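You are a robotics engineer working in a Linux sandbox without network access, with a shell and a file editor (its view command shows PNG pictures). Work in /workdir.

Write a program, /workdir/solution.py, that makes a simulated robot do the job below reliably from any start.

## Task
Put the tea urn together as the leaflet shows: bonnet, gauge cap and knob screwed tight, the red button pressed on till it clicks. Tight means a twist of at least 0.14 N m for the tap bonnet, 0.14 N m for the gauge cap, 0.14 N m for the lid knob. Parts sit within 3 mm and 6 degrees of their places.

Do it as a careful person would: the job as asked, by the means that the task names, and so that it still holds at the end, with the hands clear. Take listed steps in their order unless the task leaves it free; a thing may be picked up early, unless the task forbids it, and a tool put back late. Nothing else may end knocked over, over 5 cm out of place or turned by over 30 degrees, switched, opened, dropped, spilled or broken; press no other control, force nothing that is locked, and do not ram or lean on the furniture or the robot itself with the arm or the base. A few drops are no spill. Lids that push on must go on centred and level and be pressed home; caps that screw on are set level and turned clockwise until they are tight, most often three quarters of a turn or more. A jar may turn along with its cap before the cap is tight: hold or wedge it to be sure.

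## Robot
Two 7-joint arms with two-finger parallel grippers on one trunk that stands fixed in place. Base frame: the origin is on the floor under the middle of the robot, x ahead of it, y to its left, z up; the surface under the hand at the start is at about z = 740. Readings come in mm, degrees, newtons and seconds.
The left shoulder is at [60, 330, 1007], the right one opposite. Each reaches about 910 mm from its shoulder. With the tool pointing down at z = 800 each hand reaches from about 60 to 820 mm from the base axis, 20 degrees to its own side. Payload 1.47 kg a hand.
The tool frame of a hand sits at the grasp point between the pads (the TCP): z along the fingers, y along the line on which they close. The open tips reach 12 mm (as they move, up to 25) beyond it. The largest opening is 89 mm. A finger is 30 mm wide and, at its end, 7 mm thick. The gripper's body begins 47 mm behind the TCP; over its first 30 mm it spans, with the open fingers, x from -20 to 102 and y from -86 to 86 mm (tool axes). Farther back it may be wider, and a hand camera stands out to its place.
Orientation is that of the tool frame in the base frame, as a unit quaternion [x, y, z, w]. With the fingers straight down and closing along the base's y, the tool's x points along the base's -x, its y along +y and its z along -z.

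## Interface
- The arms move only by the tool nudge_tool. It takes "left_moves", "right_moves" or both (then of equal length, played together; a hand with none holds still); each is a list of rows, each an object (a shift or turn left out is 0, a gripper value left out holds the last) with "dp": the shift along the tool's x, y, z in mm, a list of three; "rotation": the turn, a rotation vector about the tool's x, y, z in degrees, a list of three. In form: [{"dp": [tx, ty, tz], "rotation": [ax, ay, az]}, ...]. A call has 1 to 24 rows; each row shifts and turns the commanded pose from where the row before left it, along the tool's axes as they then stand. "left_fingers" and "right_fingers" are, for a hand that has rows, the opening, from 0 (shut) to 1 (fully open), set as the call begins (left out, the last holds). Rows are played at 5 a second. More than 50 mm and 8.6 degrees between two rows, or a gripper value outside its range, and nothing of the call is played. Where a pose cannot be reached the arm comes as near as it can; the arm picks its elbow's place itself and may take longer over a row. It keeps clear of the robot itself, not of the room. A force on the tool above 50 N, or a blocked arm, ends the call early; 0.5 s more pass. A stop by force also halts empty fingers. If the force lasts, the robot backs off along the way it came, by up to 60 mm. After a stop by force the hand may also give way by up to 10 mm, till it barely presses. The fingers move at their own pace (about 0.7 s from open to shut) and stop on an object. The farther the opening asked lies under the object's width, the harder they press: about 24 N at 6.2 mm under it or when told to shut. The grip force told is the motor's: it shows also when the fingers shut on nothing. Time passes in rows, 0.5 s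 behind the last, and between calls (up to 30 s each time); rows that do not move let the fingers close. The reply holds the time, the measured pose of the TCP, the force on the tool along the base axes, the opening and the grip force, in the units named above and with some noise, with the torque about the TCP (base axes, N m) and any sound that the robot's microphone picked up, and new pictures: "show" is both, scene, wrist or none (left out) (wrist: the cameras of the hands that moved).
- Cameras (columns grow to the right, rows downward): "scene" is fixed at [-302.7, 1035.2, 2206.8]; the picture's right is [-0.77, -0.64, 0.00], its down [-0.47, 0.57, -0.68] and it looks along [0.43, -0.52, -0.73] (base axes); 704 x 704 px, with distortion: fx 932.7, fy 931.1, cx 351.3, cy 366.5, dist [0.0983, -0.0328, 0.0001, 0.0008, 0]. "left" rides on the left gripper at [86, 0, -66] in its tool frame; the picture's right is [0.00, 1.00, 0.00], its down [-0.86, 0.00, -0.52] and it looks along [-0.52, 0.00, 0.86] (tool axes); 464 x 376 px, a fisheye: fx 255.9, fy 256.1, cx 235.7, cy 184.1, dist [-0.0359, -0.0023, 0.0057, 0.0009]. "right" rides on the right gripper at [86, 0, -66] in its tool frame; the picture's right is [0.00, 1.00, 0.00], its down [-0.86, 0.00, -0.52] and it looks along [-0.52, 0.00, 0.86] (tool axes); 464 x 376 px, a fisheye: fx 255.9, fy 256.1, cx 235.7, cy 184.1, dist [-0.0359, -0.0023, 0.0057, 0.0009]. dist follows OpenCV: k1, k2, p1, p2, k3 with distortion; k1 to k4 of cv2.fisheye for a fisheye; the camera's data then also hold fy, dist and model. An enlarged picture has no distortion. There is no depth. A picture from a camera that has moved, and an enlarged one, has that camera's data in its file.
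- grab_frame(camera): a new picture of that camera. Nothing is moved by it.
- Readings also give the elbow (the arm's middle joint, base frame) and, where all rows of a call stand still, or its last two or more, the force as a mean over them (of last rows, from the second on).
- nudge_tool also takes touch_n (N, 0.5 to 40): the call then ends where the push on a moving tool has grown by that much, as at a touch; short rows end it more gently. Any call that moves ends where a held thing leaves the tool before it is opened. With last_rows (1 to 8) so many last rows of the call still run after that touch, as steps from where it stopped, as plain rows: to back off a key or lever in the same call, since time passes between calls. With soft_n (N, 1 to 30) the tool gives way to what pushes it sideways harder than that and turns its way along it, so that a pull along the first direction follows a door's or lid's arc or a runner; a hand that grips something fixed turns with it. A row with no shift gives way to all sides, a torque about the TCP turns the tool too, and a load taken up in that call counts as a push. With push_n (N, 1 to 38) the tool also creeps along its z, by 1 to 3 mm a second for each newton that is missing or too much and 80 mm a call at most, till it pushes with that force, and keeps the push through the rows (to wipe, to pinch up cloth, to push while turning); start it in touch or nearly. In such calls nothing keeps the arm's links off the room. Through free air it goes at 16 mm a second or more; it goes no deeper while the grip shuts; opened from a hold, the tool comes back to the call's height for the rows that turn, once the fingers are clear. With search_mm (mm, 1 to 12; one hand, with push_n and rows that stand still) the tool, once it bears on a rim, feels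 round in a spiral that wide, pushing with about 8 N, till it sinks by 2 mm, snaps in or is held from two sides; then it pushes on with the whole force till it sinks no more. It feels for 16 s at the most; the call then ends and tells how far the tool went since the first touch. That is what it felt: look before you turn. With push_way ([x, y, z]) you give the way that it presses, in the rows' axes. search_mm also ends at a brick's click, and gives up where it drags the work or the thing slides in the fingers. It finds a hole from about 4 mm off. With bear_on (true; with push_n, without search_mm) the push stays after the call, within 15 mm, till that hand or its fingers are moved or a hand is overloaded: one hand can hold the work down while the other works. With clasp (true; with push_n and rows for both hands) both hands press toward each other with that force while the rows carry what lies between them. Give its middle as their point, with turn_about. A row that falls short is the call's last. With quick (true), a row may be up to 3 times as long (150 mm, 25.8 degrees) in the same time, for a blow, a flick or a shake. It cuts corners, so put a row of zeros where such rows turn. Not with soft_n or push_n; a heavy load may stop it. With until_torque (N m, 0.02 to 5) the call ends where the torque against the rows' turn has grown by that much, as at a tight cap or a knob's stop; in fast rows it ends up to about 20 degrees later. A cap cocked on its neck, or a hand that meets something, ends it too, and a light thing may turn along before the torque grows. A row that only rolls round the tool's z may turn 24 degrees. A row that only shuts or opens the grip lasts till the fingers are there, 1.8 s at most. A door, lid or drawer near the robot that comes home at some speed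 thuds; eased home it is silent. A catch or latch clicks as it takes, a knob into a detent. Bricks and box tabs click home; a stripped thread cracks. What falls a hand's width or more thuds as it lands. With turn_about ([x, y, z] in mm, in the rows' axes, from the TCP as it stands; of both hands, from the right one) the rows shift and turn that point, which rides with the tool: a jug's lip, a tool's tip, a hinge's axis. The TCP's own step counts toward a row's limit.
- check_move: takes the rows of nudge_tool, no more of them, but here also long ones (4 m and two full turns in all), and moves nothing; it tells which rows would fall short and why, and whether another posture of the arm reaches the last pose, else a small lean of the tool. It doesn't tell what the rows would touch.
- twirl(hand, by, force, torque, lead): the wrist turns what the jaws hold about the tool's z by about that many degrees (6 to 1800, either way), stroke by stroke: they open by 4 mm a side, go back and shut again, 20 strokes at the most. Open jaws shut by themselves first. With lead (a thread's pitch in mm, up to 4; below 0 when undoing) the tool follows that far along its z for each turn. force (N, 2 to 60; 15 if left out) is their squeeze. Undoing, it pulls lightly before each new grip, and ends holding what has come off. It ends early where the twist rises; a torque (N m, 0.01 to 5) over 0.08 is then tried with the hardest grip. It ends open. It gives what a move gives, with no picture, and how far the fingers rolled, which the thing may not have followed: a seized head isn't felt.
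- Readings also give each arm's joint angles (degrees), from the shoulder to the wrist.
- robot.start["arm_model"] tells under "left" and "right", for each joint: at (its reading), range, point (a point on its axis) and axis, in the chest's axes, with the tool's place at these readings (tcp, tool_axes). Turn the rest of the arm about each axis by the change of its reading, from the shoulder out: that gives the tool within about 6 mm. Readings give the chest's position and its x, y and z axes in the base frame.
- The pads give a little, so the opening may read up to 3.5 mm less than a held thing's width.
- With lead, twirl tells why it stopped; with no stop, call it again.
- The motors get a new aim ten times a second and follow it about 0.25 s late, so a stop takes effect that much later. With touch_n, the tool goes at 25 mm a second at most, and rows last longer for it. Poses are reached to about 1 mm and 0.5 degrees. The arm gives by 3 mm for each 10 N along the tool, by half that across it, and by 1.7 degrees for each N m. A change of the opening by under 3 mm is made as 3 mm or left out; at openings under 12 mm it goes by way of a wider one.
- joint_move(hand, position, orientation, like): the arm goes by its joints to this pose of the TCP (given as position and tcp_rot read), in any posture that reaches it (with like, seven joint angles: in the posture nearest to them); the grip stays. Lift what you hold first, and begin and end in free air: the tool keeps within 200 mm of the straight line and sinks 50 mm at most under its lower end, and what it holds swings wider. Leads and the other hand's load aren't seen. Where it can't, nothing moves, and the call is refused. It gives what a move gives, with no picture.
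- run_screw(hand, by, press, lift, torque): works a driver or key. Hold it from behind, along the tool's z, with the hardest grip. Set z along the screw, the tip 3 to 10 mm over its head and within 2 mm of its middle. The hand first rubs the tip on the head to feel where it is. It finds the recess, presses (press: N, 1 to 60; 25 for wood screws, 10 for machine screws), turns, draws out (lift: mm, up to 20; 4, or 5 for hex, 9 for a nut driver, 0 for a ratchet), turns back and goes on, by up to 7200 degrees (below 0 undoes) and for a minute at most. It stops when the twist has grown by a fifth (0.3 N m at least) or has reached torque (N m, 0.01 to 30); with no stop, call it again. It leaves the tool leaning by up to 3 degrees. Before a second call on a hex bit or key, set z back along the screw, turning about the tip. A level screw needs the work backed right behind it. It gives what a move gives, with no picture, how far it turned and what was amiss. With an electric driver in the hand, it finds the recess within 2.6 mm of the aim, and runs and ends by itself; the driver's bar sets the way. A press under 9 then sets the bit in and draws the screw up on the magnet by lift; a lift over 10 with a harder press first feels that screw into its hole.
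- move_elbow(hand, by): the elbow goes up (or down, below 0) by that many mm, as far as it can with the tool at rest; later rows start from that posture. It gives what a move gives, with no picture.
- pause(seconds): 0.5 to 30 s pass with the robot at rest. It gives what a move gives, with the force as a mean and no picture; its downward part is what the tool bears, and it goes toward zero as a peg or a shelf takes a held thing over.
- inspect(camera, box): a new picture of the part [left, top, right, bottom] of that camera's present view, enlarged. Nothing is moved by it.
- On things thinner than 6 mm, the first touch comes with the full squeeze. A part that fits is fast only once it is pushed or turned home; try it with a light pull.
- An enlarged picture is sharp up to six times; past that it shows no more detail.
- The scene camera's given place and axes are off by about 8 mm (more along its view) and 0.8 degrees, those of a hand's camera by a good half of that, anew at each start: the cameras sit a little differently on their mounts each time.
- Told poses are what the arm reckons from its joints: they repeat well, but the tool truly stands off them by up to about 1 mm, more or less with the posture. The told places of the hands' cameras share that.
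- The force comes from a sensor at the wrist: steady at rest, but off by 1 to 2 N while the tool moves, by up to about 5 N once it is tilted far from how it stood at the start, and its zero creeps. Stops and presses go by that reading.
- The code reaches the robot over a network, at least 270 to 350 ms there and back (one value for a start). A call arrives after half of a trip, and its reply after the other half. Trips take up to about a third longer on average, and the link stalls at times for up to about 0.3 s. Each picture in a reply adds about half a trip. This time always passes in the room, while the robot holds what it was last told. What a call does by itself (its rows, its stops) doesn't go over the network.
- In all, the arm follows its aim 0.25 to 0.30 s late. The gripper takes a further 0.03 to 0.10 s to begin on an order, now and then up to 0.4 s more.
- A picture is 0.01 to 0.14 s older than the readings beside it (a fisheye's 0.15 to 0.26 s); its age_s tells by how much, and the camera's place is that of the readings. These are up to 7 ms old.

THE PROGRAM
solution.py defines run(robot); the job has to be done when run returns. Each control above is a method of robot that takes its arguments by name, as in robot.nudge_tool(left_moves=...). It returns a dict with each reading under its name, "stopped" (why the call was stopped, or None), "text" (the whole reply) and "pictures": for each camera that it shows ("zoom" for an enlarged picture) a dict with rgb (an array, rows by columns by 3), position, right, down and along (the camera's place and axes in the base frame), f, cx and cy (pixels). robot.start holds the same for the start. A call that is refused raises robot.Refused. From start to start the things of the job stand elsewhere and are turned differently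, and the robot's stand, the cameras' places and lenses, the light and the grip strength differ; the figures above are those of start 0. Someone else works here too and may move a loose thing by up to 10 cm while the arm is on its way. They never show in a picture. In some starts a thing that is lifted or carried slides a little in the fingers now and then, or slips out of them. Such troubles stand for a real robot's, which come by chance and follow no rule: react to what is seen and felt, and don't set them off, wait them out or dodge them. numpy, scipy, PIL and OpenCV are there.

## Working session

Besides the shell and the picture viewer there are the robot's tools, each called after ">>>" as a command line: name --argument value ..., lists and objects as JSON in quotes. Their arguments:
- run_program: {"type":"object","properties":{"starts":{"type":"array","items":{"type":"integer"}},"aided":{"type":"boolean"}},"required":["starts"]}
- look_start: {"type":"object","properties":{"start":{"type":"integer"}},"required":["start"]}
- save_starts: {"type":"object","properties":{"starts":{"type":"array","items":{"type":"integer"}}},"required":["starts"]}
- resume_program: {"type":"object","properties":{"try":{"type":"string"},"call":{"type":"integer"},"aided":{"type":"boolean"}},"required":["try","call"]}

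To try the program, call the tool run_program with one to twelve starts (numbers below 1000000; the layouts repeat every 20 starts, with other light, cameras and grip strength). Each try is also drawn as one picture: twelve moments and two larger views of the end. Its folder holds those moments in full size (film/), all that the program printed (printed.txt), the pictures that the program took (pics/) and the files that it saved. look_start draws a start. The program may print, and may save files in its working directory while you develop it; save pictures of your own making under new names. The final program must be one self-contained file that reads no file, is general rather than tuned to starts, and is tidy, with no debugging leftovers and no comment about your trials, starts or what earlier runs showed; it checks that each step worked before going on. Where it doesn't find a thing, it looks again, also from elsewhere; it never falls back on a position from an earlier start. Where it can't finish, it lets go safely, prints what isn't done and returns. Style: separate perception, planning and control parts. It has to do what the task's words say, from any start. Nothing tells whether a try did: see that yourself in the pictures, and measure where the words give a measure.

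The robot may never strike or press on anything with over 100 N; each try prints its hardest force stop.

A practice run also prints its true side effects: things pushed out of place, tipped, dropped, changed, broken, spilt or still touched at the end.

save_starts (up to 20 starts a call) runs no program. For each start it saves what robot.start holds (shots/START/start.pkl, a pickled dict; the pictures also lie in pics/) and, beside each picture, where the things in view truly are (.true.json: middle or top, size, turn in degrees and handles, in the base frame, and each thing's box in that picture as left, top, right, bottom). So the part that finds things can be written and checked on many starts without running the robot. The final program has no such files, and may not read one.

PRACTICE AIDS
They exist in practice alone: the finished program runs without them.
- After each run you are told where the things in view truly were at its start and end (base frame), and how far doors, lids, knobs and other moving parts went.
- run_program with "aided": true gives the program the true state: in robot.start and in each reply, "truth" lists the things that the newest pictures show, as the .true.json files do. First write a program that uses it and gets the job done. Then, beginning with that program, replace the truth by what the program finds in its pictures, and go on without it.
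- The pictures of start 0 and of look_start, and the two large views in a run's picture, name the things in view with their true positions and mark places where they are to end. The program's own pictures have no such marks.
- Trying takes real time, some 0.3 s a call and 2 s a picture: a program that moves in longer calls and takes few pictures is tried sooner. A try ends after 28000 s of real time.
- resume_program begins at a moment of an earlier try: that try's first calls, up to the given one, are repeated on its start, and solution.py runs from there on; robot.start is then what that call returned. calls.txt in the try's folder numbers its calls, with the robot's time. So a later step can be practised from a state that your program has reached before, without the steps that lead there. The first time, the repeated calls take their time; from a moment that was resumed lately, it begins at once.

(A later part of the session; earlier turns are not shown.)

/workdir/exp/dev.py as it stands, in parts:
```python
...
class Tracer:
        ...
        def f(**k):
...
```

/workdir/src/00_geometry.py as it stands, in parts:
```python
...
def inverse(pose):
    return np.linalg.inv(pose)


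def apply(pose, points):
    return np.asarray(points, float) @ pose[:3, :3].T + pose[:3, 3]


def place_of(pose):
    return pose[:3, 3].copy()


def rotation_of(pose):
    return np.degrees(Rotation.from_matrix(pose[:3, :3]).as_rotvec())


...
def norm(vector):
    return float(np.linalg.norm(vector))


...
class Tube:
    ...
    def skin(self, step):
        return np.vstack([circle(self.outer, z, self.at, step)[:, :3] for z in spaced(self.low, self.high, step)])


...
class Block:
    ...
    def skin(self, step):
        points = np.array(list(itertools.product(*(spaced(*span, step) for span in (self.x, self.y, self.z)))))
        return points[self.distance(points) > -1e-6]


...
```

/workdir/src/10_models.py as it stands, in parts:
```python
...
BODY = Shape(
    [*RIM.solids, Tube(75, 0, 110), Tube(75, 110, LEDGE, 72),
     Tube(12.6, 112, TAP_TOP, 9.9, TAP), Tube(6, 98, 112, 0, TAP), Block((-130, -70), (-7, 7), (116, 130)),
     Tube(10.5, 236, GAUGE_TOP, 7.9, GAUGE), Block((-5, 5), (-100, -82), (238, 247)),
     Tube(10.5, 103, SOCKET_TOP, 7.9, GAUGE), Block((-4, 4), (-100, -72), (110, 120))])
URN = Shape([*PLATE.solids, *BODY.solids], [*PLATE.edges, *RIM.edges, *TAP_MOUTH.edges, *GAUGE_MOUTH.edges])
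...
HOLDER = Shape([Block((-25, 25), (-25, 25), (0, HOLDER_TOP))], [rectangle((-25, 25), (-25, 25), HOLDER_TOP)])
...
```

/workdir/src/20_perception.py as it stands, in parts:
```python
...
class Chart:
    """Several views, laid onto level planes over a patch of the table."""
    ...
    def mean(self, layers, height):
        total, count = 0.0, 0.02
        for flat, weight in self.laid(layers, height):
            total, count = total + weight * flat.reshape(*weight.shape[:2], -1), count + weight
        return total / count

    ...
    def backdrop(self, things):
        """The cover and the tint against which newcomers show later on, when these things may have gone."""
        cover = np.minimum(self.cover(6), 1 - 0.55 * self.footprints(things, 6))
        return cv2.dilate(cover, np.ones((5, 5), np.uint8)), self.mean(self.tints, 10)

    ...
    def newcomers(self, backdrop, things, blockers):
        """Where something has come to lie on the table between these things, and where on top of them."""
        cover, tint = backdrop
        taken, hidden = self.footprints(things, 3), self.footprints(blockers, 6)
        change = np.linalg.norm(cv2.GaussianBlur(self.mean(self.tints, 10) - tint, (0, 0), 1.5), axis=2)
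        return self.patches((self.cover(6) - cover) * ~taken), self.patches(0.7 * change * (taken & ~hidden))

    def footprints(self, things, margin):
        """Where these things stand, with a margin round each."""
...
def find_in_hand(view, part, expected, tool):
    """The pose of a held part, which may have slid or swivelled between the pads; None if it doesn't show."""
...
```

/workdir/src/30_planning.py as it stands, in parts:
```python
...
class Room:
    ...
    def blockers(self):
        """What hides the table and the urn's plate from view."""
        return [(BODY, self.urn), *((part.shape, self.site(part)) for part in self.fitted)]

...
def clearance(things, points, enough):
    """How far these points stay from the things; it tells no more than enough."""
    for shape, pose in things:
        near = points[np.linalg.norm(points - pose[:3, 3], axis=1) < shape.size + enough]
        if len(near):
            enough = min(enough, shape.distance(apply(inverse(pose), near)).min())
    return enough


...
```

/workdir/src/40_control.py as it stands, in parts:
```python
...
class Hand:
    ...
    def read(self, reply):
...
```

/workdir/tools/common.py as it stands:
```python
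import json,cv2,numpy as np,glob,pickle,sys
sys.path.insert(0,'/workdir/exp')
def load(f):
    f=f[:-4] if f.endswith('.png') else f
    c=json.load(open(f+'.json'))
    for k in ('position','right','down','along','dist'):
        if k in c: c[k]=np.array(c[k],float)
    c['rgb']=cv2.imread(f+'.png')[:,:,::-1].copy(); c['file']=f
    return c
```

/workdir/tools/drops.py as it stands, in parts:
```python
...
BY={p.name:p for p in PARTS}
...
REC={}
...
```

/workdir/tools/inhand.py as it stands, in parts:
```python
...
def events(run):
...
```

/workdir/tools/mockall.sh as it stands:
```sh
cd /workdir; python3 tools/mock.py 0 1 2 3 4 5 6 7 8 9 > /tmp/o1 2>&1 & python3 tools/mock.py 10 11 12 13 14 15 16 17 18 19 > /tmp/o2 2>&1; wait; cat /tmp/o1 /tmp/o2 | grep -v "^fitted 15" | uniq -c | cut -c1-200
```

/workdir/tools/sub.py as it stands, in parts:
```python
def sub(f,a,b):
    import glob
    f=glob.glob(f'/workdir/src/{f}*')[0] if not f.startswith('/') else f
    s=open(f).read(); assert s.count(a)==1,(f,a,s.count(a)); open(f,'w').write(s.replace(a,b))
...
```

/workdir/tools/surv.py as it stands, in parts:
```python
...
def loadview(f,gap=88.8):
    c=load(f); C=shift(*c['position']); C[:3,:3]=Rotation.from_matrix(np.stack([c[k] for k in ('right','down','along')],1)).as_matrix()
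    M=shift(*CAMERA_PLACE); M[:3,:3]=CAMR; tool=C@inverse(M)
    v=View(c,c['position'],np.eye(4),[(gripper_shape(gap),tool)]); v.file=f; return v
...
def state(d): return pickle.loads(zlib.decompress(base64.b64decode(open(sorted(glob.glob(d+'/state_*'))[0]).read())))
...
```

```bash
cd /workdir && cat tools/drops.py tools/off.py; cat exp/d2.py; bash tools/mockall.sh
```

```text
exec(open('/workdir/tools/surv.py').read())
BY={p.name:p for p in PARTS}
def mkview(d,gap=88.8):
    v=View.__new__(View); v.__dict__.update(d); v.blockers=[(gripper_shape(gap),d['blockers'][0])]
    v.blurs={}; v.image=cv2.GaussianBlur(np.sqrt(v.rgb.astype(np.float32)*255),(0,0),0.75*v.grain); return v
REC={}
for f in sorted(glob.glob('/workdir/runs/021_start*/drops.pkl')):
    for k,r in enumerate(pickle.load(open(f,'rb'))): REC['%s/%d'%(f.split('start')[1][:2],k)]=r
def sheet(keys,cols=6,size=260,out='/workdir/view/a.png',n=3):
    ims=[]
    for k in keys:
        r=REC[k]
        for i in range(n):
            b=np.zeros((size,size,3),np.uint8)
            if i<len(r['views']):
                b=cv2.resize(np.sqrt(r['views'][i]['rgb'][:,:,::-1]*255.).astype(np.uint8),(size,size),interpolation=cv2.INTER_AREA)
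            cv2.putText(b,'%s t%d'%(k,r['truth']['tilt']),(3,14),0,.5,(0,255,255),1); ims.append(b)
    while len(ims)%cols: ims.append(ims[0]*0)
    cv2.imwrite(out,np.vstack([np.hstack(ims[i:i+cols]) for i in range(0,len(ims),cols)]))
import sys; sys.path.insert(0,'/workdir/tools')
from common import *
import time
for f in sorted(glob.glob('/workdir/src/[0-3]*.py')): exec(open(f).read())
np.set_printoptions(precision=2,suppress=True,linewidth=170)
def saved(run,k):
    """view, prior pose, result pose of fit k of a run"""
    d=glob.glob(f'/workdir/runs/{run}*')[0]; f=glob.glob(f'{d}/fit_*_{k}.pkl')[0]
    vs,pose,out,spread=pickle.load(open(f,'rb')); s=vs[0]
    for j in sorted(glob.glob(f'{d}/pics/*.json')):
        c=json.load(open(j))
        if 'f' in c and abs(c['f']-s['focal'][0])<.01 and abs(c['cx']-s['centre'][0])<.01 and norm(np.array(c['position'])-s['told'][:3,3])<4: break
    else: raise Exception('no pic')
    tool=s['blockers'][0]; v=View(load(j[:-5]),s['told'][:3,3],inverse(s['told'])@s['pose']); v.pose=s['pose']; v.tool=tool; v.file=j
    return v,pose,out
def overlay(items,out='/workdir/view/a.png',cols=4,k=1.0):
    ims=[]
    for v,sh,po in items:
        im=cv2.resize(np.sqrt(v.rgb[:,:,::-1]*255.).astype(np.uint8),None,fx=k,fy=k)
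        for u in v.project(apply(po,v.edge_points(sh,po)[:,:3])): cv2.circle(im,tuple((((u+.5)*k-.5)*16).astype(int)),12,(0,0,255) if v.rgb[...,0].mean()<v.rgb[...,2].mean() else (0,255,0),-1,16,4)
        n=int(464*k); b=np.zeros((n,n,3),np.uint8); b[:im.shape[0],:im.shape[1]]=im[:n,:n]; ims.append(b)
    while len(ims)%cols: ims.append(ims[0]*0)
    cv2.imwrite(out,np.vstack([np.hstack(ims[i:i+cols]) for i in range(0,len(ims),cols)]))
def dims(name,make,d0,groups,prior=3.,reaches=(12,8,6,4,3,2,2,1.5,1.5)):
    """groups: list of (view,pose); each has free x,y"""
    keys=list(d0); d=dict(d0); P=[p for _,p in groups]
    for reach in reaches:
        O=[];J=[];W=[]
        for gi,(v,_) in enumerate(groups):
            eye=apply(inverse(P[gi]),place_of(v.pose)); sh=make(**d); rows=sh.outline(eye)
            ok=v.inside(v.project(apply(P[gi],rows[:,:3])))&~sh.hides(rows[:,:3],eye)
            for b,w in v.blockers: ok&=~b.hides(apply(inverse(w)@P[gi],rows[:,:3]),apply(inverse(w),place_of(v.pose)))
            pr=lambda r,po:v.project(apply(po,r))/v.grain
            u=pr(rows[ok,:3],P[gi]); n=unit(pr(rows[ok,:3]+.1*rows[ok,3:],P[gi])-u)[:,::-1]*(1,-1)
            o,s=v.nearest_edges(u*v.grain,n,reach); j=np.zeros((len(u),len(keys)+2*len(groups)))
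            for i,k in enumerate(keys):
                for e in (1e-3,-1e-3):
                    r2=make(**{**d,k:d[k]+e}).outline(eye)
                    if len(r2)==len(rows): break
                j[:,i]=np.clip(((pr(r2[ok,:3],P[gi])-u)*n).sum(1)/e,-30,30)
            for i,dl in enumerate((shift(x=.01),shift(y=.01))): j[:,len(keys)+2*gi+i]=((pr(rows[ok,:3],P[gi]@dl)-u)*n).sum(1)/.01
            O.append(o);J.append(j);W.append(np.clip(s/3-.6,0,1))
        O,J,W=np.concatenate(O),np.vstack(J),np.concatenate(W); st=np.zeros(J.shape[1])
        for _ in range(6):
            m=O-J@st; w=W/(1+(m/(.25*reach))**2)**2; st=np.linalg.solve(J.T@(J*w[:,None])+np.eye(len(st))*prior,J.T@(w*O))
        for i,k in enumerate(keys): d[k]+=st[i]
        for gi in range(len(groups)): s=st[len(keys)+2*gi:]; P[gi]=P[gi]@shift(s[0],s[1])
    print(name,' '.join('%s=%.2f'%kv for kv in d.items()),'sup %.2f'%np.mean(W*(abs(m)<.9)),[place_of(p) for p in P])
    return [(v,make(**d),p) for (v,_),p in zip(groups,P)]
def log(*a): pass

LIMIT = 1000
def let_fall(job, part, h):
    plan = job.approach(part, 0); job.pick(part, plan); hand, room = job.hand, job.room
    way = way_up(hand.arm, room, hand.aim, hand.body(job.grip.load))
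    if len(way) == 2: hand.rise_to(min(way[1][2, 3], hand.aim[2, 3] + h - job.grip.foot))
    else:
        for pose in way[1:]: hand.move(pose)
    h = job.grip.foot; inward = unit((np.array([480, 300 * hand.arm.sign, 0]) - place_of(hand.aim)) * (1, 1, 0))
    d = 50 * inward if h > 270 else 40 * UP
    try: hand.play([shift(*(k * d / 2)) @ hand.aim for k in (1, 2)], part.width + 3.5)
    except Trouble: pass
    job.grip = None; hand.set_fingers(FULL_OPENING); hand.rest(3); hand.frame()
    if 'MOCK_DROP' in globals(): MOCK_DROP(part)
    t = TR[0].truth[part.name]; log('DROPPED', part.name, 'h %.0f' % h, t['centre'], 'tilt', t['tilt'], 'age', TR[0].n - t['n']); return t
def run(robot):
    TR[0] = Tracer(robot); job = Job(TR[0]); room = job.room
    rng = np.random.default_rng(int(abs(np.array(robot.start['left_position'])).sum() * 10 + abs(np.array(robot.start['right_position'])).sum() * 1000))
    job.take_stock(); parts = [p for p in PARTS if len(p.tilts) > 1]; first = True; out = []
    weights = np.array([3, 3, 3, 3, 1, 1, 4, 1, 3, 1.])
    for i in rng.choice(10, 10, False, weights / weights.sum()):
        part = parts[i]; CUR[0] = part
        if TR[0].clock > LIMIT: break
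        if part not in room.loose: continue
        snapshot(job, part.name); notes = []
        try:
            for h in 130, 220:
                t = let_fall(job, part, h)
                if t['centre'][2] < 735: raise Impasse('floor')
                if t['tilt'] > 15 and first: first = False; job.search(part)
                elif not job.examine(part, np.array([*(t['centre'][:2] + rng.uniform(-5, 5, 2)), TABLE])): notes.append('unseen'); job.search(part)
                if t['tilt'] > 15: break
            for k in range(6):
                try:
                    if part not in room.loose: notes.append('search'); job.search(part)
                    notes.append('t%.0f' % tilt_of(room.loose[part]))
                    if is_upright(room.loose[part]) and (not part.stands): break
                    plan = job.approach(part, 0); job.pick(part, plan)
                    if plan.final: job.fit(plan); notes.append('fitted'); break
                    job.set_down(plan.release @ inverse(plan.in_part))
                except Trouble as e:
                    log('TROUBLE', part.name, e); notes.append('(%s)' % str(e)[:30]); job.recover()
        except Exception as e:
            log(traceback.format_exc()); notes.append('FAIL ' + str(e)[:30])
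            try: job.recover()
            except Exception: pass
        log('RESULT', part.name, *notes); out.append(part.name.split()[-1] + ' ' + ' '.join(notes))
    job.finish(); snapshot(job, 'end'); print('; '.join(out))
      1 mock 0 done 893 s, 495 calls, cpu 24
      1 UNREACHABLE right [ 467.1 -322.7 1130. ] None
      1 mock 1 done 950 s, 536 calls, cpu 24
      1 mock 2 done 850 s, 477 calls, cpu 16
      1 mock 3 done 947 s, 519 calls, cpu 23
      1 UNREACHABLE right [ 412.4 -339.3 1130. ] None
      1 mock 4 done 855 s, 463 calls, cpu 15
      1 mock 5 done 879 s, 474 calls, cpu 15
      1 mock 6 done 865 s, 486 calls, cpu 16
      1 mock 7 done 860 s, 465 calls, cpu 14
      1 mock 8 done 842 s, 455 calls, cpu 18
      1 mock 9 done 912 s, 502 calls, cpu 18
      1 mock 10 done 876 s, 489 calls, cpu 16
      1 mock 11 done 930 s, 504 calls, cpu 17
      1 mock 12 done 839 s, 461 calls, cpu 15
      1 mock 13 done 920 s, 501 calls, cpu 24
      1 mock 14 done 960 s, 547 calls, cpu 29
      1 mock 15 done 958 s, 552 calls, cpu 28
      1 mock 16 done 847 s, 468 calls, cpu 16
      1 mock 17 done 868 s, 486 calls, cpu 16
      1 mock 18 done 917 s, 487 calls, cpu 16
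      1 mock 19 done 875 s, 483 calls, cpu 17
```

```bash
cd /workdir && cat tools/surv.py | head -40; cat > tools/t_new.py <<'EOF'
exec(open('/workdir/tools/drops.py').read())
cv2.setNumThreads(2)
def charts(d):
    st=state(d); files=sorted(glob.glob(d+'/pics/*_[lr]*.json'))
    def mk(f):
        side='left' if 'left' in f else 'right'; v=loadview(f[:-5]); v.pose=v.told@st['hands'][side][0]; v.blockers.append((BODY,st['urn'])); return v
    R=[f for f in files if 'right' in f]; L=[f for f in files if 'left' in f]
    return st,[Chart(V,(100,-760),(940,720),1.5) for V in ([mk(f) for f in R[1:9]+L[1:7]],[mk(f) for f in R[-8:]+L[-6:]])]
rows=[]
for s in (29,31,24):
    d=f'/workdir/runs/021_start{s}'
    st,(A,B)=charts(d)
    things=[(URN,st['urn']),(HOLDER,st['holder'])]+[(BY[k].shape,v) for k,v in st['loose'].items()]
    bd=A.backdrop(things); last=[r for k,r in REC.items() if k.startswith(str(s))]
    gone={r['name'] for r in last}
    things2=[(URN,st['urn']),(HOLDER,st['holder'])]+[(BY[k].shape,v) for k,v in st['loose'].items() if k not in gone]
    bt,ot=B.newcomers(bd,things2,[(BODY,st['urn'])])
    print(s,'urn',place_of(st['urn']),'on top',[p[:2].round() for p in ot])
    print('   truth',{r['name']:np.round(r['truth']['centre']).tolist() for r in last})
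    c=((place_of(st['urn'])[:2]-(A.x[0],A.y[0]))/1.5).astype(int); w=np.s_[c[1]-110:c[1]+110,c[0]-160:c[0]+80]
    rgb=lambda C:np.sqrt(np.clip(C.mean([v.rgb.astype(np.float32) for v in C.views],10),0,255)*255).astype(np.uint8)[:,:,::-1][w]
    dd=np.linalg.norm(cv2.GaussianBlur(B.mean(B.tints,10)-bd[1],(0,0),1.5),axis=2)[w]
    im=np.dstack([np.clip(dd*400,0,255).astype(np.uint8)]*3); im[...,2][B.footprints([(BODY,st['urn'])],6)[w]]=120
    rows.append(np.hstack([rgb(A),rgb(B),im]))
cv2.imwrite('/workdir/view/a.png',cv2.resize(np.vstack(rows),None,fx=1.4,fy=1.4))
EOF
python3 tools/t_new.py
```

```text
exec(open('/workdir/tools/off.py').read())
CAMR=np.array([[0,1,0],[-.857,0,-.515],[-.515,0,.857]]).T; CAMR=Rotation.from_matrix(CAMR).as_matrix()
CAMERA_PLACE=np.array([86.,0,-66])
def truth(s):
    T={}
    for c in ('scene','left','right'):
        for t in json.load(open(f'/workdir/shots/{s%20}/pics/000_{c}.true.json'))['things']: T[t['name']]=t
    return T
def loadview(f,gap=88.8):
    c=load(f); C=shift(*c['position']); C[:3,:3]=Rotation.from_matrix(np.stack([c[k] for k in ('right','down','along')],1)).as_matrix()
    M=shift(*CAMERA_PLACE); M[:3,:3]=CAMR; tool=C@inverse(M)
    v=View(c,c['position'],np.eye(4),[(gripper_shape(gap),tool)]); v.file=f; return v
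def runviews(d):
    return {s:[loadview(f[:-5]) for f in sorted(glob.glob(f'{d}/pics/*_{s}.json'))[1:9]] for s in ('left','right')}
import zlib,base64
def state(d): return pickle.loads(zlib.decompress(base64.b64decode(open(sorted(glob.glob(d+'/state_*'))[0]).read())))
def surveyed(d,n=6):
    st=state(d); V=[]
    for side in ('right','left'):
        for f in sorted(glob.glob(f'{d}/pics/*_{side}.json'))[1:1+n]:
            v=loadview(f[:-5]); v.pose=v.told@st['hands'][side][0]; v.blockers.append((URN,st['urn'])); V.append(v)
    return st,V
29 urn [459.87   0.62 740.  ] on top [array([530.,  64.])]
   truth {'drip pan': [622.0, 377.0, 750.0], 'sealing ring': [341.0, -476.0, 745.0], 'red tap button': [525.0, 56.0, 753.0], 'gauge tube': [665.0, -423.0, 765.0], 'white filter disc': [432.0, 345.0, 756.0], 'tap spring': [518.0, -217.0, 746.0], 'water spreader': [397.0, 178.0, 748.0], 'lid knob': [697.0, -223.0, 751.0], 'tap bonnet': [240.0, 123.0, 748.0], 'leaf basket': [566.0, 190.0, 762.0], 'urn lid': [364.0, -243.0, 759.0], 'drip grid': [162.0, 547.0, 13.0], 'gauge cap': [634.0, -465.0, 755.0], 'tap plunger': [272.0, 143.0, 747.0]}
31 urn [509.72 -49.99 740.  ] on top [array([366.,  -6.]), array([ 741., -404.])]
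   truth {'drip pan': [640.0, 340.0, 750.0], 'sealing ring': [378.0, -510.0, 745.0], 'red tap button': [615.0, -355.0, 747.0], 'gauge tube': [570.0, -468.0, 817.0], 'white filter disc': [321.0, 307.0, 756.0], 'tap spring': [552.0, -385.0, 747.0], 'water spreader': [458.0, 119.0, 748.0], 'tap bonnet': [363.0, -171.0, 748.0], 'leaf basket': [614.0, 152.0, 762.0], 'urn lid': [470.0, -282.0, 759.0], 'drip grid': [370.0, -12.0, 759.0], 'gauge cap': [657.0, -220.0, 754.0], 'tap plunger': [699.0, -77.0, 747.0], 'pump stem': [397.0, 404.0, 755.0]}
24 urn [459.7    0.06 740.  ] on top []
   truth {'drip pan': [466.0, 524.0, 757.0], 'sealing ring': [339.0, -480.0, 745.0], 'red tap button': [534.0, -295.0, 747.0], 'gauge tube': [646.0, -478.0, 766.0], 'white filter disc': [388.0, 423.0, 756.0], 'tap spring': [440.0, -374.0, 747.0], 'lid knob': [583.0, -210.0, 751.0], 'tap bonnet': [245.0, -296.0, 748.0], 'leaf basket': [536.0, 200.0, 762.0], 'urn lid': [422.0, -284.0, 759.0], 'drip grid': [644.0, 453.0, 756.0], 'gauge cap': [672.0, -270.0, 755.0], 'tap plunger': [229.0, 98.0, 747.0], 'pump stem': [606.0, 285.0, 801.0]}
```

View /workdir/view/a.png

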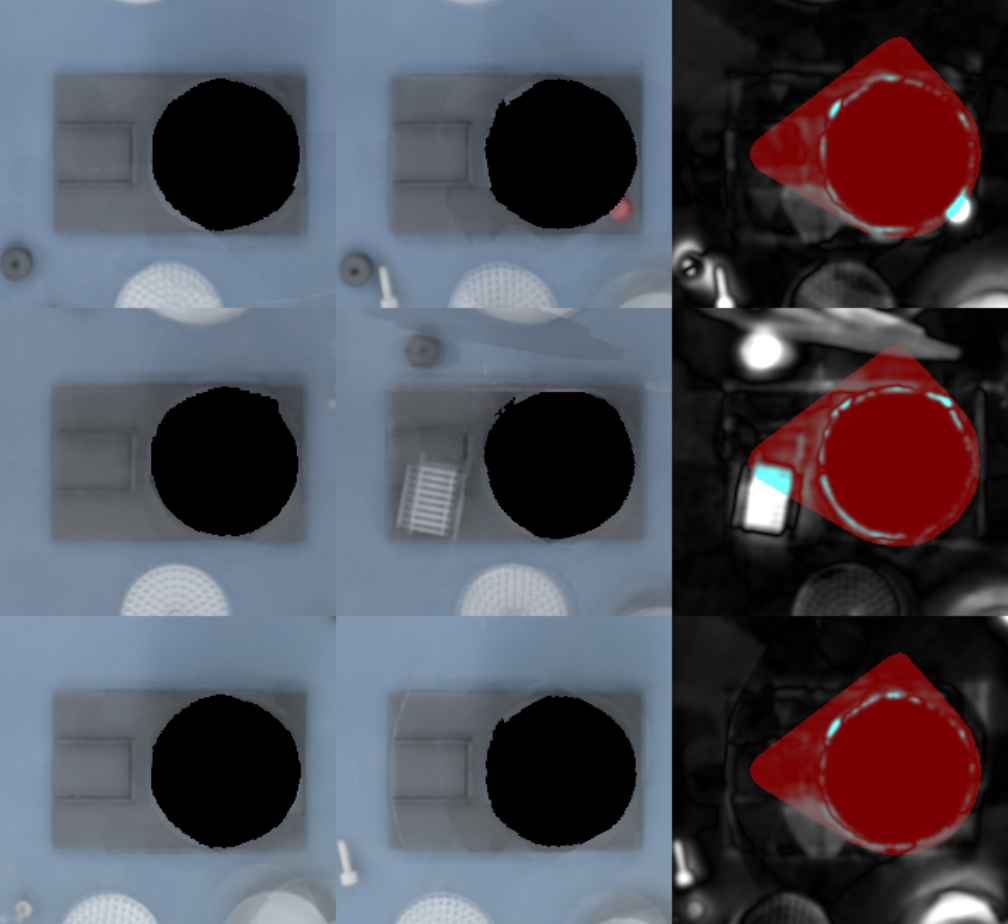

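```bash
cd /workdir && cat tools/sub.py && python3 - <<'EOF'
exec(open('/workdir/tools/sub.py').read())
sub('20','''        for shape, pose in things:
            cells = (apply(pose, shape.skin(15))[:, :2] - (self.x[0], self.y[0])) / self.step
''','''        for solid, pose in ((solid, pose) for shape, pose in things for solid in shape.solids):
            cells = (apply(pose, solid.skin(8))[:, :2] - (self.x[0], self.y[0])) / self.step
''')
EOF
python3 tools/t_new.py | grep -v truth; cat > tools/t_askew.py <<'EOF'
exec(open('/workdir/tools/inhand.py').read().split("if __name__")[0])
for s in (40,42,43,44,45,46,47,49,50,51):
    ev=events(f'023_start{s}')
    for side in ('left','right'):
        o=[]
        for e in ev:
            if e['side']!=side: continue
            v,p=e['view'],e['part']; a=find_in_hand(v,p,e['pose'],v.tool)
            if a is None: o.append(p.name.split()[-1][:4]+' NONE'); continue
            pads=apply(inverse(e['pose'])@v.tool,(0,0,15))
            d=inverse(v.tool)[:3,:3]@(apply(a,pads)-apply(e['pose'],pads)); o.append('%s %.1f,%.1f,%.1f/%.0f'%(p.name.split()[-1][:4],*d,norm(rotation_of(inverse(a)@e['pose']))))
        print(s,side[0],' '.join(o))
EOF
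python3 tools/t_askew.py
```

```text
def sub(f,a,b):
    import glob
    f=glob.glob(f'/workdir/src/{f}*')[0] if not f.startswith('/') else f
    s=open(f).read(); assert s.count(a)==1,(f,a,s.count(a)); open(f,'w').write(s.replace(a,b))
def cut(f,a,b,new):
    """replace from marker a up to (not including) marker b"""
    import glob
    f=glob.glob(f'/workdir/src/{f}*')[0] if not f.startswith('/') else f
    s=open(f).read(); assert s.count(a)==1,(f,a,s.count(a)); i=s.index(a); j=len(s) if b is None else s.index(b,i+1); open(f,'w').write(s[:i]+new+s[j:])
29 urn [459.87   0.62 740.  ] on top [array([530.,  64.])]
31 urn [509.72 -49.99 740.  ] on top [array([369.,  -7.]), array([ 742., -404.])]
24 urn [459.7    0.06 740.  ] on top []
40 l pan -1.5,0.2,1.0/1 grid -1.3,-0.0,0.2/2 plun -0.4,0.3,0.1/0 butt -0.4,0.3,-0.0/0 stem -1.0,-0.5,-0.1/0 bask -1.4,0.4,-0.1/1 disc -0.4,0.2,-1.4/0 spre -1.0,0.1,-0.6/1
40 r spri -0.7,0.8,0.1/0 bonn -1.1,0.9,0.1/1 tube -1.9,1.0,0.3/0 cap -0.9,0.9,-0.7/0 ring 1.1,-0.0,-0.1/1 lid -0.4,0.5,-0.3/0 knob 0.1,0.9,-0.9/0
42 l pan -1.2,0.1,0.0/1 grid -0.8,-0.0,-0.5/1 plun -1.9,-0.0,0.2/0 stem -0.3,-0.1,-0.1/0 bask -0.4,-0.2,-0.1/0 disc -0.5,-0.2,-0.5/0 spre -0.9,-0.2,-0.7/0
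42 r spri -0.2,0.5,-0.8/1 bonn -1.5,0.6,0.1/1 butt -0.9,0.6,-0.0/0 tube 0.4,0.1,-0.1/0 cap -2.0,0.7,-0.1/0 ring 0.1,0.7,-0.1/0 lid -1.4,0.5,-0.1/0 knob -0.6,0.8,-1.0/0
43 l pan -2.0,0.5,0.7/1 grid -1.4,0.1,0.5/2 plun -0.1,0.4,0.1/0 bask -0.4,0.0,-0.1/0 spre -0.8,0.3,-0.4/0
43 r spri -2.0,0.9,0.3/0 bonn -1.0,0.8,0.0/1 butt -0.2,0.7,-0.0/0 tube -0.3,0.5,-0.0/0 cap -0.7,0.7,-0.1/0 stem -0.8,0.5,-0.1/0 disc -0.2,0.6,-0.3/0 ring 1.4,0.3,-0.1/1 lid -1.1,0.9,-0.1/0 knob -1.1,0.7,-1.2/1
44 l pan -1.4,0.6,0.7/1 grid -1.0,0.5,0.3/0 plun -0.8,0.2,0.1/1 stem 0.8,0.7,-0.0/0 bask 1.4,0.3,-0.1/1 disc -0.6,0.4,-0.3/0 spre -0.7,0.8,-0.4/0
44 r spri 0.4,1.1,0.0/0 bonn -0.8,1.0,0.0/1 butt -0.1,1.1,-0.1/0 butt 0.3,1.1,-0.1/0 butt -0.9,1.0,0.2/0 tube -0.2,1.0,-0.0/1 cap -0.6,1.0,-0.0/0 ring -0.3,1.3,-0.1/0 lid -1.1,1.0,-0.4/0 knob -0.7,1.1,-0.2/0
45 l pan -1.1,0.7,0.8/0 grid -0.1,0.6,-0.6/1 plun -1.3,0.7,0.2/1 butt 0.4,0.6,-0.2/0 stem -0.8,1.0,-0.1/0 bask 1.1,0.5,-0.1/1 disc -1.1,0.5,-0.3/0 spre -0.2,0.6,-0.4/0
45 r spri 0.8,1.0,-0.1/0 bonn -0.4,0.7,-0.0/1 tube 0.1,0.1,0.0/0 cap -0.8,0.5,-0.2/0 ring -1.0,-0.3,-0.1/1 lid -0.5,0.4,-0.2/0 knob 1.0,0.3,-0.9/0
46 l pan -1.7,0.3,0.7/1 grid -0.9,0.2,-0.7/1 plun -2.0,0.4,0.2/0 stem -0.7,0.0,-0.1/0 bask -0.9,0.3,-0.1/0 disc -1.0,0.1,-0.4/0 spre -0.8,-0.1,-0.6/0
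46 r spri -1.7,0.8,0.4/0 bonn -1.5,1.2,0.0/1 butt -0.4,1.3,-0.4/1 tube -0.4,0.7,-0.1/0 cap -0.8,0.8,-0.4/1 ring -0.6,0.2,-0.1/1 lid -0.8,1.1,-0.2/0 knob 0.2,1.2,-1.0/0
47 l pan -2.1,0.4,1.3/0 grid -0.7,-0.0,-0.0/0 plun -0.6,0.2,0.1/1 bonn 0.9,0.1,-0.2/1 stem 0.7,0.3,0.0/0 disc -0.3,0.1,-0.5/0 spre -0.7,0.1,-0.4/0
47 r spri -0.8,0.6,0.2/0 butt 1.1,0.6,-0.8/1 tube 0.5,0.7,0.0/0 cap -1.1,0.7,0.1/0 bask -1.1,0.6,-0.1/1 ring 1.0,1.0,-0.0/1 lid 0.0,0.5,-0.0/0 knob -4.8,0.7,-0.1/0 knob 0.1,0.8,-1.4/0
49 l pan -1.3,0.9,1.1/0 grid -1.4,0.6,0.7/1 plun -0.7,0.3,0.1/1 bonn -0.6,0.6,0.0/1 stem -1.3,0.5,-0.1/0 bask -0.1,-0.1,0.1/1 disc -0.7,0.4,-0.5/0 spre -0.9,0.5,-0.5/0
49 r spri 1.1,0.8,-0.1/0 butt -0.0,0.9,-0.1/0 butt -0.2,1.0,-0.1/0 tube 0.1,0.7,-0.0/1 cap -0.7,0.3,-0.1/0 ring 0.1,0.7,-0.1/0 lid -0.9,0.5,-0.3/0 knob 0.4,0.8,-0.9/0
50 l pan -1.6,0.3,0.7/0 grid -1.6,-0.3,0.3/5 plun -1.3,0.0,0.2/0 spri -0.9,-0.5,0.1/0 bonn -1.3,-0.1,-0.0/1 stem 2.5,-0.2,0.3/1 bask -0.5,-0.3,-0.1/0 disc -1.3,-0.1,-0.4/0 spre -0.2,-0.2,-0.4/0
50 r butt -0.8,1.2,0.2/0 tube -0.1,1.2,0.0/1 cap -0.8,0.7,-0.1/0 ring -0.1,0.2,-0.1/0 lid -0.6,0.8,-0.3/0 knob -0.5,0.9,-1.2/0
51 l pan -2.2,0.1,1.7/3 grid -0.8,-0.5,-0.6/3 stem -0.6,-0.4,-0.1/0 bask -1.6,-0.5,2.8/1 disc -1.3,-0.5,2.0/2 spre -1.2,-0.4,-0.3/1
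51 r plun -0.5,0.9,0.1/1 spri 1.3,0.7,-0.2/0 bonn -0.9,0.5,0.1/1 butt -0.5,0.9,-0.0/0 tube 0.9,0.6,-0.0/1 cap -0.4,0.8,0.0/0 ring 1.2,0.0,0.1/2 lid -0.5,0.8,0.2/1 knob 0.2,0.8,1.8/0
```

```bash
cd /workdir && ls /tmp/lying.pkl && time python3 tools/t_right.py 2>&1 | cut -c1-230
```

```text
/tmp/lying.pkl
20/9 drip grid at [338. 504.] | t180>90 l 35>-55 u6 d5 f0 c20 1s | t90>36 l -15>39 u0 d12 f0 c20 1s | fit
21/9 drip grid at [461. 553.] | t141>36 l -56>49 u-2 d3 f16 c35 1s | fit
24/10 drip grid at [636. 454.] | t140>141 l 25>24 u4 d8 f0 c31 2s | t141>36 r -66>39 u-12 d5 f0 c34 1s | t0>0 r -12>-12 u-37 d-1 f0 c19 1s | fit
25/11 drip grid at [584. 404.] | t141>90 l 6>-45 u-0 d8 f0 c25 3s | t90>18 r 35>-37 u0 d12 f0 c23 1s | fit
26/11 drip grid at [650. 423.] | t141>141 l 24>24 u4 d8 f0 c28 1s | t141>36 l -56>49 u-2 d3 f16 c38 0s | fit
22/0 drip pan at [542. 601.] | t180>90 l 35>-55 u10 d5 f0 c26 1s | t90>42 l 5>-43 u0 d12 f0 c26 0s | fit
24/0 drip pan at [464. 525.] | t168>90 l 37>-55 u12 d5 f0 c41 1s | t90>21 l 25>-44 u-2 d12 f-0 c24 1s | t0>0 r -12>-12 u-33 d5 f0 c17 1s | fit
25/0 drip pan at [560. 475.] | t180>90 l 35>-55 u10 d5 f0 c30 3s | t90>21 r 35>-34 u0 d12 f-0 c23 1s | fit
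26/0 drip pan at [542. 454.] | t179>90 l 34>-55 u10 d5 f0 c27 1s | t90>21 r 25>-44 u-2 d12 f-0 c15 1s | t0>0 r 0>0 u-29 d1 f0 c5 0s | fit
27/0 drip pan at [314. 489.] | t180>90 l 25>-65 u6 d3 f0 c25 1s | t90>42 l -15>33 u0 d12 f0 c17 0s | fit
28/0 drip pan at [602. 554.] | t180>180 l -5>-5 u0 d5 f0 c33 5s | t180>90 r 25>-65 u6 d3 f0 c29 1s | t90>21 r 15>-54 u-2 d12 f-0 c21 2s | fit
29/0 drip pan at [622. 378.] | t180>180 l -5>-5 u0 d5 f0 c38 1s | t180>90 l 25>-65 u6 d3 f0 c25 1s | t90>21 l 35>-34 u0 d12 f-0 c21 0s | fit
31/0 drip pan at [640. 340.] | t180>90 l 25>-65 u6 d3 f0 c44 0s | t90>21 r 25>-44 u-2 d12 f-0 c18 1s | fit
20/10 gauge cap at [ 360. -426.] | t90>14 r 35>-41 u4 d5 f0 c23 0s | fit
24/11 gauge cap at [ 670. -284.] | t90>14 r 35>-41 u4 d5 f0 c22 1s | fit
25/12 gauge cap at [ 440. -491.] | t90>28 r -25>37 u-6 d8 f1 c25 1s | fit
29/12 gauge cap at [ 632. -478.] | t90>28 r 5>-57 u0 d8 f0 c37 0s | fit
30/12 gauge cap at [ 704. -239.] | t180>90 r 35>-55 u2 d3 f2 c34 3s | t90>14 r 25>-51 u0 d5 f0 c14 2s | fit
20/2 gauge tube at [ 521. -310.] | t90>90 r 5>5 u4 d3 f0 c13 1s | FIT r -45>45 0s
22/3 gauge tube at [ 494. -261.] | t90>90 r 5>5 u4 d3 f0 c14 1s | FIT r -45>45 0s
23/3 gauge tube at [ 395. -450.] | t90>90 r 5>5 u4 d3 f0 c13 2s | FIT r -45>45 0s
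24/3 gauge tube at [ 571. -474.] | t105>90 r 1>-15 u-6 d3 f0 c14 4s | FIT r -45>45 0s
26/3 gauge tube at [ 596. -433.] | t90>90 r 5>5 u4 d3 f0 c16 1s | FIT r -55>35 0s
29/3 gauge tube at [ 590. -416.] | t105>90 r -0>-15 u-6 d3 f0 c13 4s | FIT r -45>45 0s
30/3 gauge tube at [ 433. -310.] | t90>90 r 5>5 u4 d3 f0 c14 2s | FIT r -45>45 0s
23/7 lid knob at [ 634. -608.] | t180>90 r 25>-65 u0 d3 f1 c29 3s | t90>35 r 25>-30 u0 d8 f-0 c18 1s | fit
30/7 lid knob at [ 683. -369.] | t90>35 r -15>40 u0 d8 f0 c17 0s | fit
20/12 pump stem at [373. 327.] NO PLAN t104 0s
23/14 pump stem at [ 706. -206.] | t100>100 r 35>35 u10 d5 f-0 c21 3s | t100>0 l 15>-85 u8 d5 f0 c26 1s | fit
25/13 pump stem at [377. 372.] | t100>100 l 15>15 u6 d5 f-0 c17 3s | t100>0 r 15>-85 u8 d5 f0 c28 1s | fit
26/14 pump stem at [490. 247.] | t100>13 l 25>-62 u10 d5 f0 c36 1s | fit
27/13 pump stem at [439. 317.] | t102>0 l 17>-85 u6 d5 f0 c30 1s | fit
28/14 pump stem at [645.  -8.] | t100>13 r -5>-92 u0 d5 f0 c42 2s | fit
31/13 pump stem at [457. 406.] | t101>0 l 16>-85 u8 d5 f0 c31 1s | fit
23/2 red tap button at [ 545. -578.] | t179>90 r 36>-55 u10 d3 f13 c41 1s | t90>34 l 5>-51 u-6 d5 f0 c20 1s | fit
26/2 red tap button at [ 632. -376.] | t89>34 r 4>-51 u-6 d5 f-0 c26 1s | fit
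30/2 red tap button at [ 604. -390.] | t88>34 r 3>-51 u-6 d5 f-0 c19 1s | fit
23/8 tap bonnet at [ 350. -249.] | t180>90 r 25>-65 u6 d3 f7 c32 1s | t90>38 l 15>-37 u0 d8 f0 c17 1s | fit
26/8 tap bonnet at [ 351. -293.] | t180>90 r 35>-55 u8 d3 f5 c33 2s | t90>38 r 5>-47 u-2 d8 f0 c18 2s | fit
20/11 tap plunger at [458. 457.] | t97>97 l 8>8 u6 d3 f0 c12 1s | t97>0 l -62>35 u-12 d3 f0 c33 1s | fit
21/11 tap plunger at [401. 358.] | t98>97 l 7>8 u6 d3 f0 c13 1s | t97>6 l -52>39 u-12 d3 f0 c33 0s | fit
22/11 tap plunger at [383. 211.] | t97>97 r 8>8 u6 d3 f0 c14 1s | t97>0 l -62>35 u-12 d3 f0 c28 0s | fit
23/13 tap plunger at [377.  45.] | t97>0 r -62>35 u-12 d3 f0 c31 1s | fit
24/12 tap plunger at [235. 120.] | t97>6 r -52>39 u-12 d3 f0 c29 1s | fit
26/13 tap plunger at [476. 224.] | t98>6 r -53>39 u-12 d3 f0 c32 1s | fit
27/12 tap plunger at [251. 102.] | t98>6 l -53>39 u-12 d3 f0 c35 0s | fit
28/13 tap plunger at [270. 244.] | t98>6 l -53>39 u-12 d3 f0 c44 0s | fit
29/13 tap plunger at [277. 166.] | t98>97 l -43>-42 u-12 d3 f0 c49 1s | t97>11 l -42>44 u-12 d3 f3 c36 0s | fit
30/13 tap plunger at [358. 513.] | t97>97 l -8>-8 u-6 d3 f0 c21 3s | t97>0 l -62>35 u-12 d3 f0 c34 1s | fit
31/12 tap plunger at [717. -64.] | t98>97 r 7>8 u6 d3 f0 c20 1s | t97>0 r -62>35 u-12 d3 f0 c22 1s | fit
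20/3 tap spring at [ 446. -283.] NO PLAN t93 0s
22/5 tap spring at [ 687. -231.] | t89>27 r 4>-58 u-8 d3 f1 c32 0s | fit
24/5 tap spring at [ 433. -376.] NO PLAN t91 0s
26/5 tap spring at [ 579. -409.] | t88>27 r 3>-58 u-8 d3 f1 c34 1s | fit
30/5 tap spring at [610.  33.] | t89>27 r 4>-58 u-8 d3 f1 c26 1s | fit
31/5 tap spring at [ 550. -380.] | t86>27 r -21>38 u-8 d3 f10 c35 1s | fit
real	1m9.393s
user	2m15.939s
sys	0m0.505s
```

```bash
cd /workdir && grep -h "RESULT" runs/022_*/log.txt; grep -h "TROUBLE" runs/023_*/log.txt runs/020_*/log.txt | sort | uniq -c | sort -rn
```

```text
RESULT tap bonnet t90 (no hand can take the tap bonne) search (the left hand was stopped: sto) search (the left hand was stopped: sto) search (the left hand was stopped: sto) search (the left hand was stopped: sto) search t90 (no hand can take the tap bonne)
RESULT drip pan t179 t90 t0
RESULT gauge tube unseen t106 (no hand can take the gauge tub) search t107 (no hand can take the gauge tub) search t108 (no hand can take the gauge tub) search t72 (no hand can take the gauge tub) search t108 (no hand can take the gauge tub) search t3 (the fingers don't hold the gau)
RESULT gauge tube t90 t90 (the fingers don't hold the gau) search t90 (the gauge tube meets something) t91 (the gauge tube meets something) t91 (the gauge tube meets something) t91 (the gauge tube meets something)
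RESULT tap plunger t98 t97 t0
RESULT drip pan t0
RESULT drip grid t180 t90 t0
RESULT tap bonnet FAIL the left hand can't reach its 
RESULT drip pan t0
RESULT gauge tube t5 fitted
RESULT lid knob t0
RESULT drip grid unseen FAIL the drip grid is not to be see
RESULT drip grid t142 t141 t0
RESULT drip pan t179 t91 t0
RESULT pump stem FAIL floor
RESULT tap plunger t83 (no hand can take the tap plung) search t83 (no hand can take the tap plung) search t83 (no hand can take the tap plung) search t83 (no hand can take the tap plung) search t83 (no hand can take the tap plung) search t83 (no hand can take the tap plung)
RESULT pump stem t0
RESULT gauge tube t105 t90 (the gauge tube meets something) t90 (the gauge tube meets something) t90 (the gauge tube meets something) t90 (the gauge tube meets something) t90 (the gauge tube meets something)
RESULT gauge tube t89 (no hand can take the gauge tub) search t89 (no hand can take the gauge tub) search t90 (the gauge tube meets something) t90 (no hand can take the gauge tub) search t89 (no hand can take the gauge tub) search t90 (no hand can take the gauge tub)
RESULT gauge tube t0 fitted
RESULT tap bonnet FAIL floor
RESULT tap spring t0
RESULT drip pan FAIL the fingers don't hold the dri
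RESULT red tap button t0
RESULT drip grid t141 (no hand can take the drip grid) search t141 (no hand can take the drip grid) search t141 (no hand can take the drip grid) search t141 (no hand can take the drip grid) search t141 (no hand can take the drip grid) search t141 (no hand can take the drip grid)
RESULT pump stem t97 t101 t0
RESULT red tap button FAIL the right hand can't reach its
RESULT tap plunger t97 (no hand can take the tap plung) search t97 (no hand can take the tap plung) search t97 (no hand can take the tap plung) search t97 (no hand can take the tap plung) search t97 (no hand can take the tap plung) search t97 (no hand can take the tap plung)
      3 TROUBLE white filter disc the white filter disc rests -4 mm above its seat
      3 TROUBLE tap plunger the left arm was stopped: stopped (left hand): the held thing left the tool; the commanded pose is now the measured one
      3 TROUBLE red tap button the red tap button doesn't sit in the fingers as it was taken
      2 TROUBLE water spreader the water spreader rests -7 mm above its seat
      2 TROUBLE water spreader the water spreader rests -6 mm above its seat
      2 TROUBLE tap plunger the tap plunger is not where it was seen
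      2 TROUBLE tap plunger the tap plunger is not to be seen
      2 TROUBLE pump stem it slipped out of the fingers
      2 TROUBLE drip pan the fingers don't hold the drip pan: they stand at 0.0 mm
      2 TROUBLE drip pan the drip pan meets something 14 mm above the table
      2 TROUBLE drip pan the drip pan meets something 13 mm above the table
      2 TROUBLE drip grid it slipped out of the fingers
      1 TROUBLE white filter disc the left arm was stopped: stopped (left hand): the held thing left the tool; the commanded pose is now the measured one
      1 TROUBLE water spreader it slipped out of the fingers
      1 TROUBLE tap spring it slipped out of the fingers
      1 TROUBLE tap bonnet the tap bonnet is not where it was seen
      1 TROUBLE sealing ring the fingers don't hold the sealing ring: they stand at 0.0 mm
      1 TROUBLE sealing ring it slipped out of the fingers
      1 TROUBLE red tap button the red tap button is not where it was seen
      1 TROUBLE red tap button the fingers don't hold the red tap button: they stand at 0.0 mm
      1 TROUBLE lid knob the lid knob is not where it was seen
      1 TROUBLE lid knob the lid knob has slid in the fingers
      1 TROUBLE leaf basket the leaf basket is not where it was seen
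      1 TROUBLE leaf basket the fingers didn't get down beside the leaf basket
      1 TROUBLE leaf basket it slipped out of the fingers
      1 TROUBLE gauge cap the gauge cap is not where it was seen
      1 TROUBLE drip pan the left arm was stopped: stopped (left hand): the held thing left the tool; the commanded pose is now the measured one
      1 TROUBLE drip pan the drip pan is not where it was seen
      1 TROUBLE drip pan the drip pan doesn't meet its stop where it should
      1 TROUBLE drip pan it slipped out of the fingers
      1 TROUBLE drip grid the drip grid has slid in the fingers
      1 TROUBLE drip grid the drip grid doesn't meet its stop where it should
```

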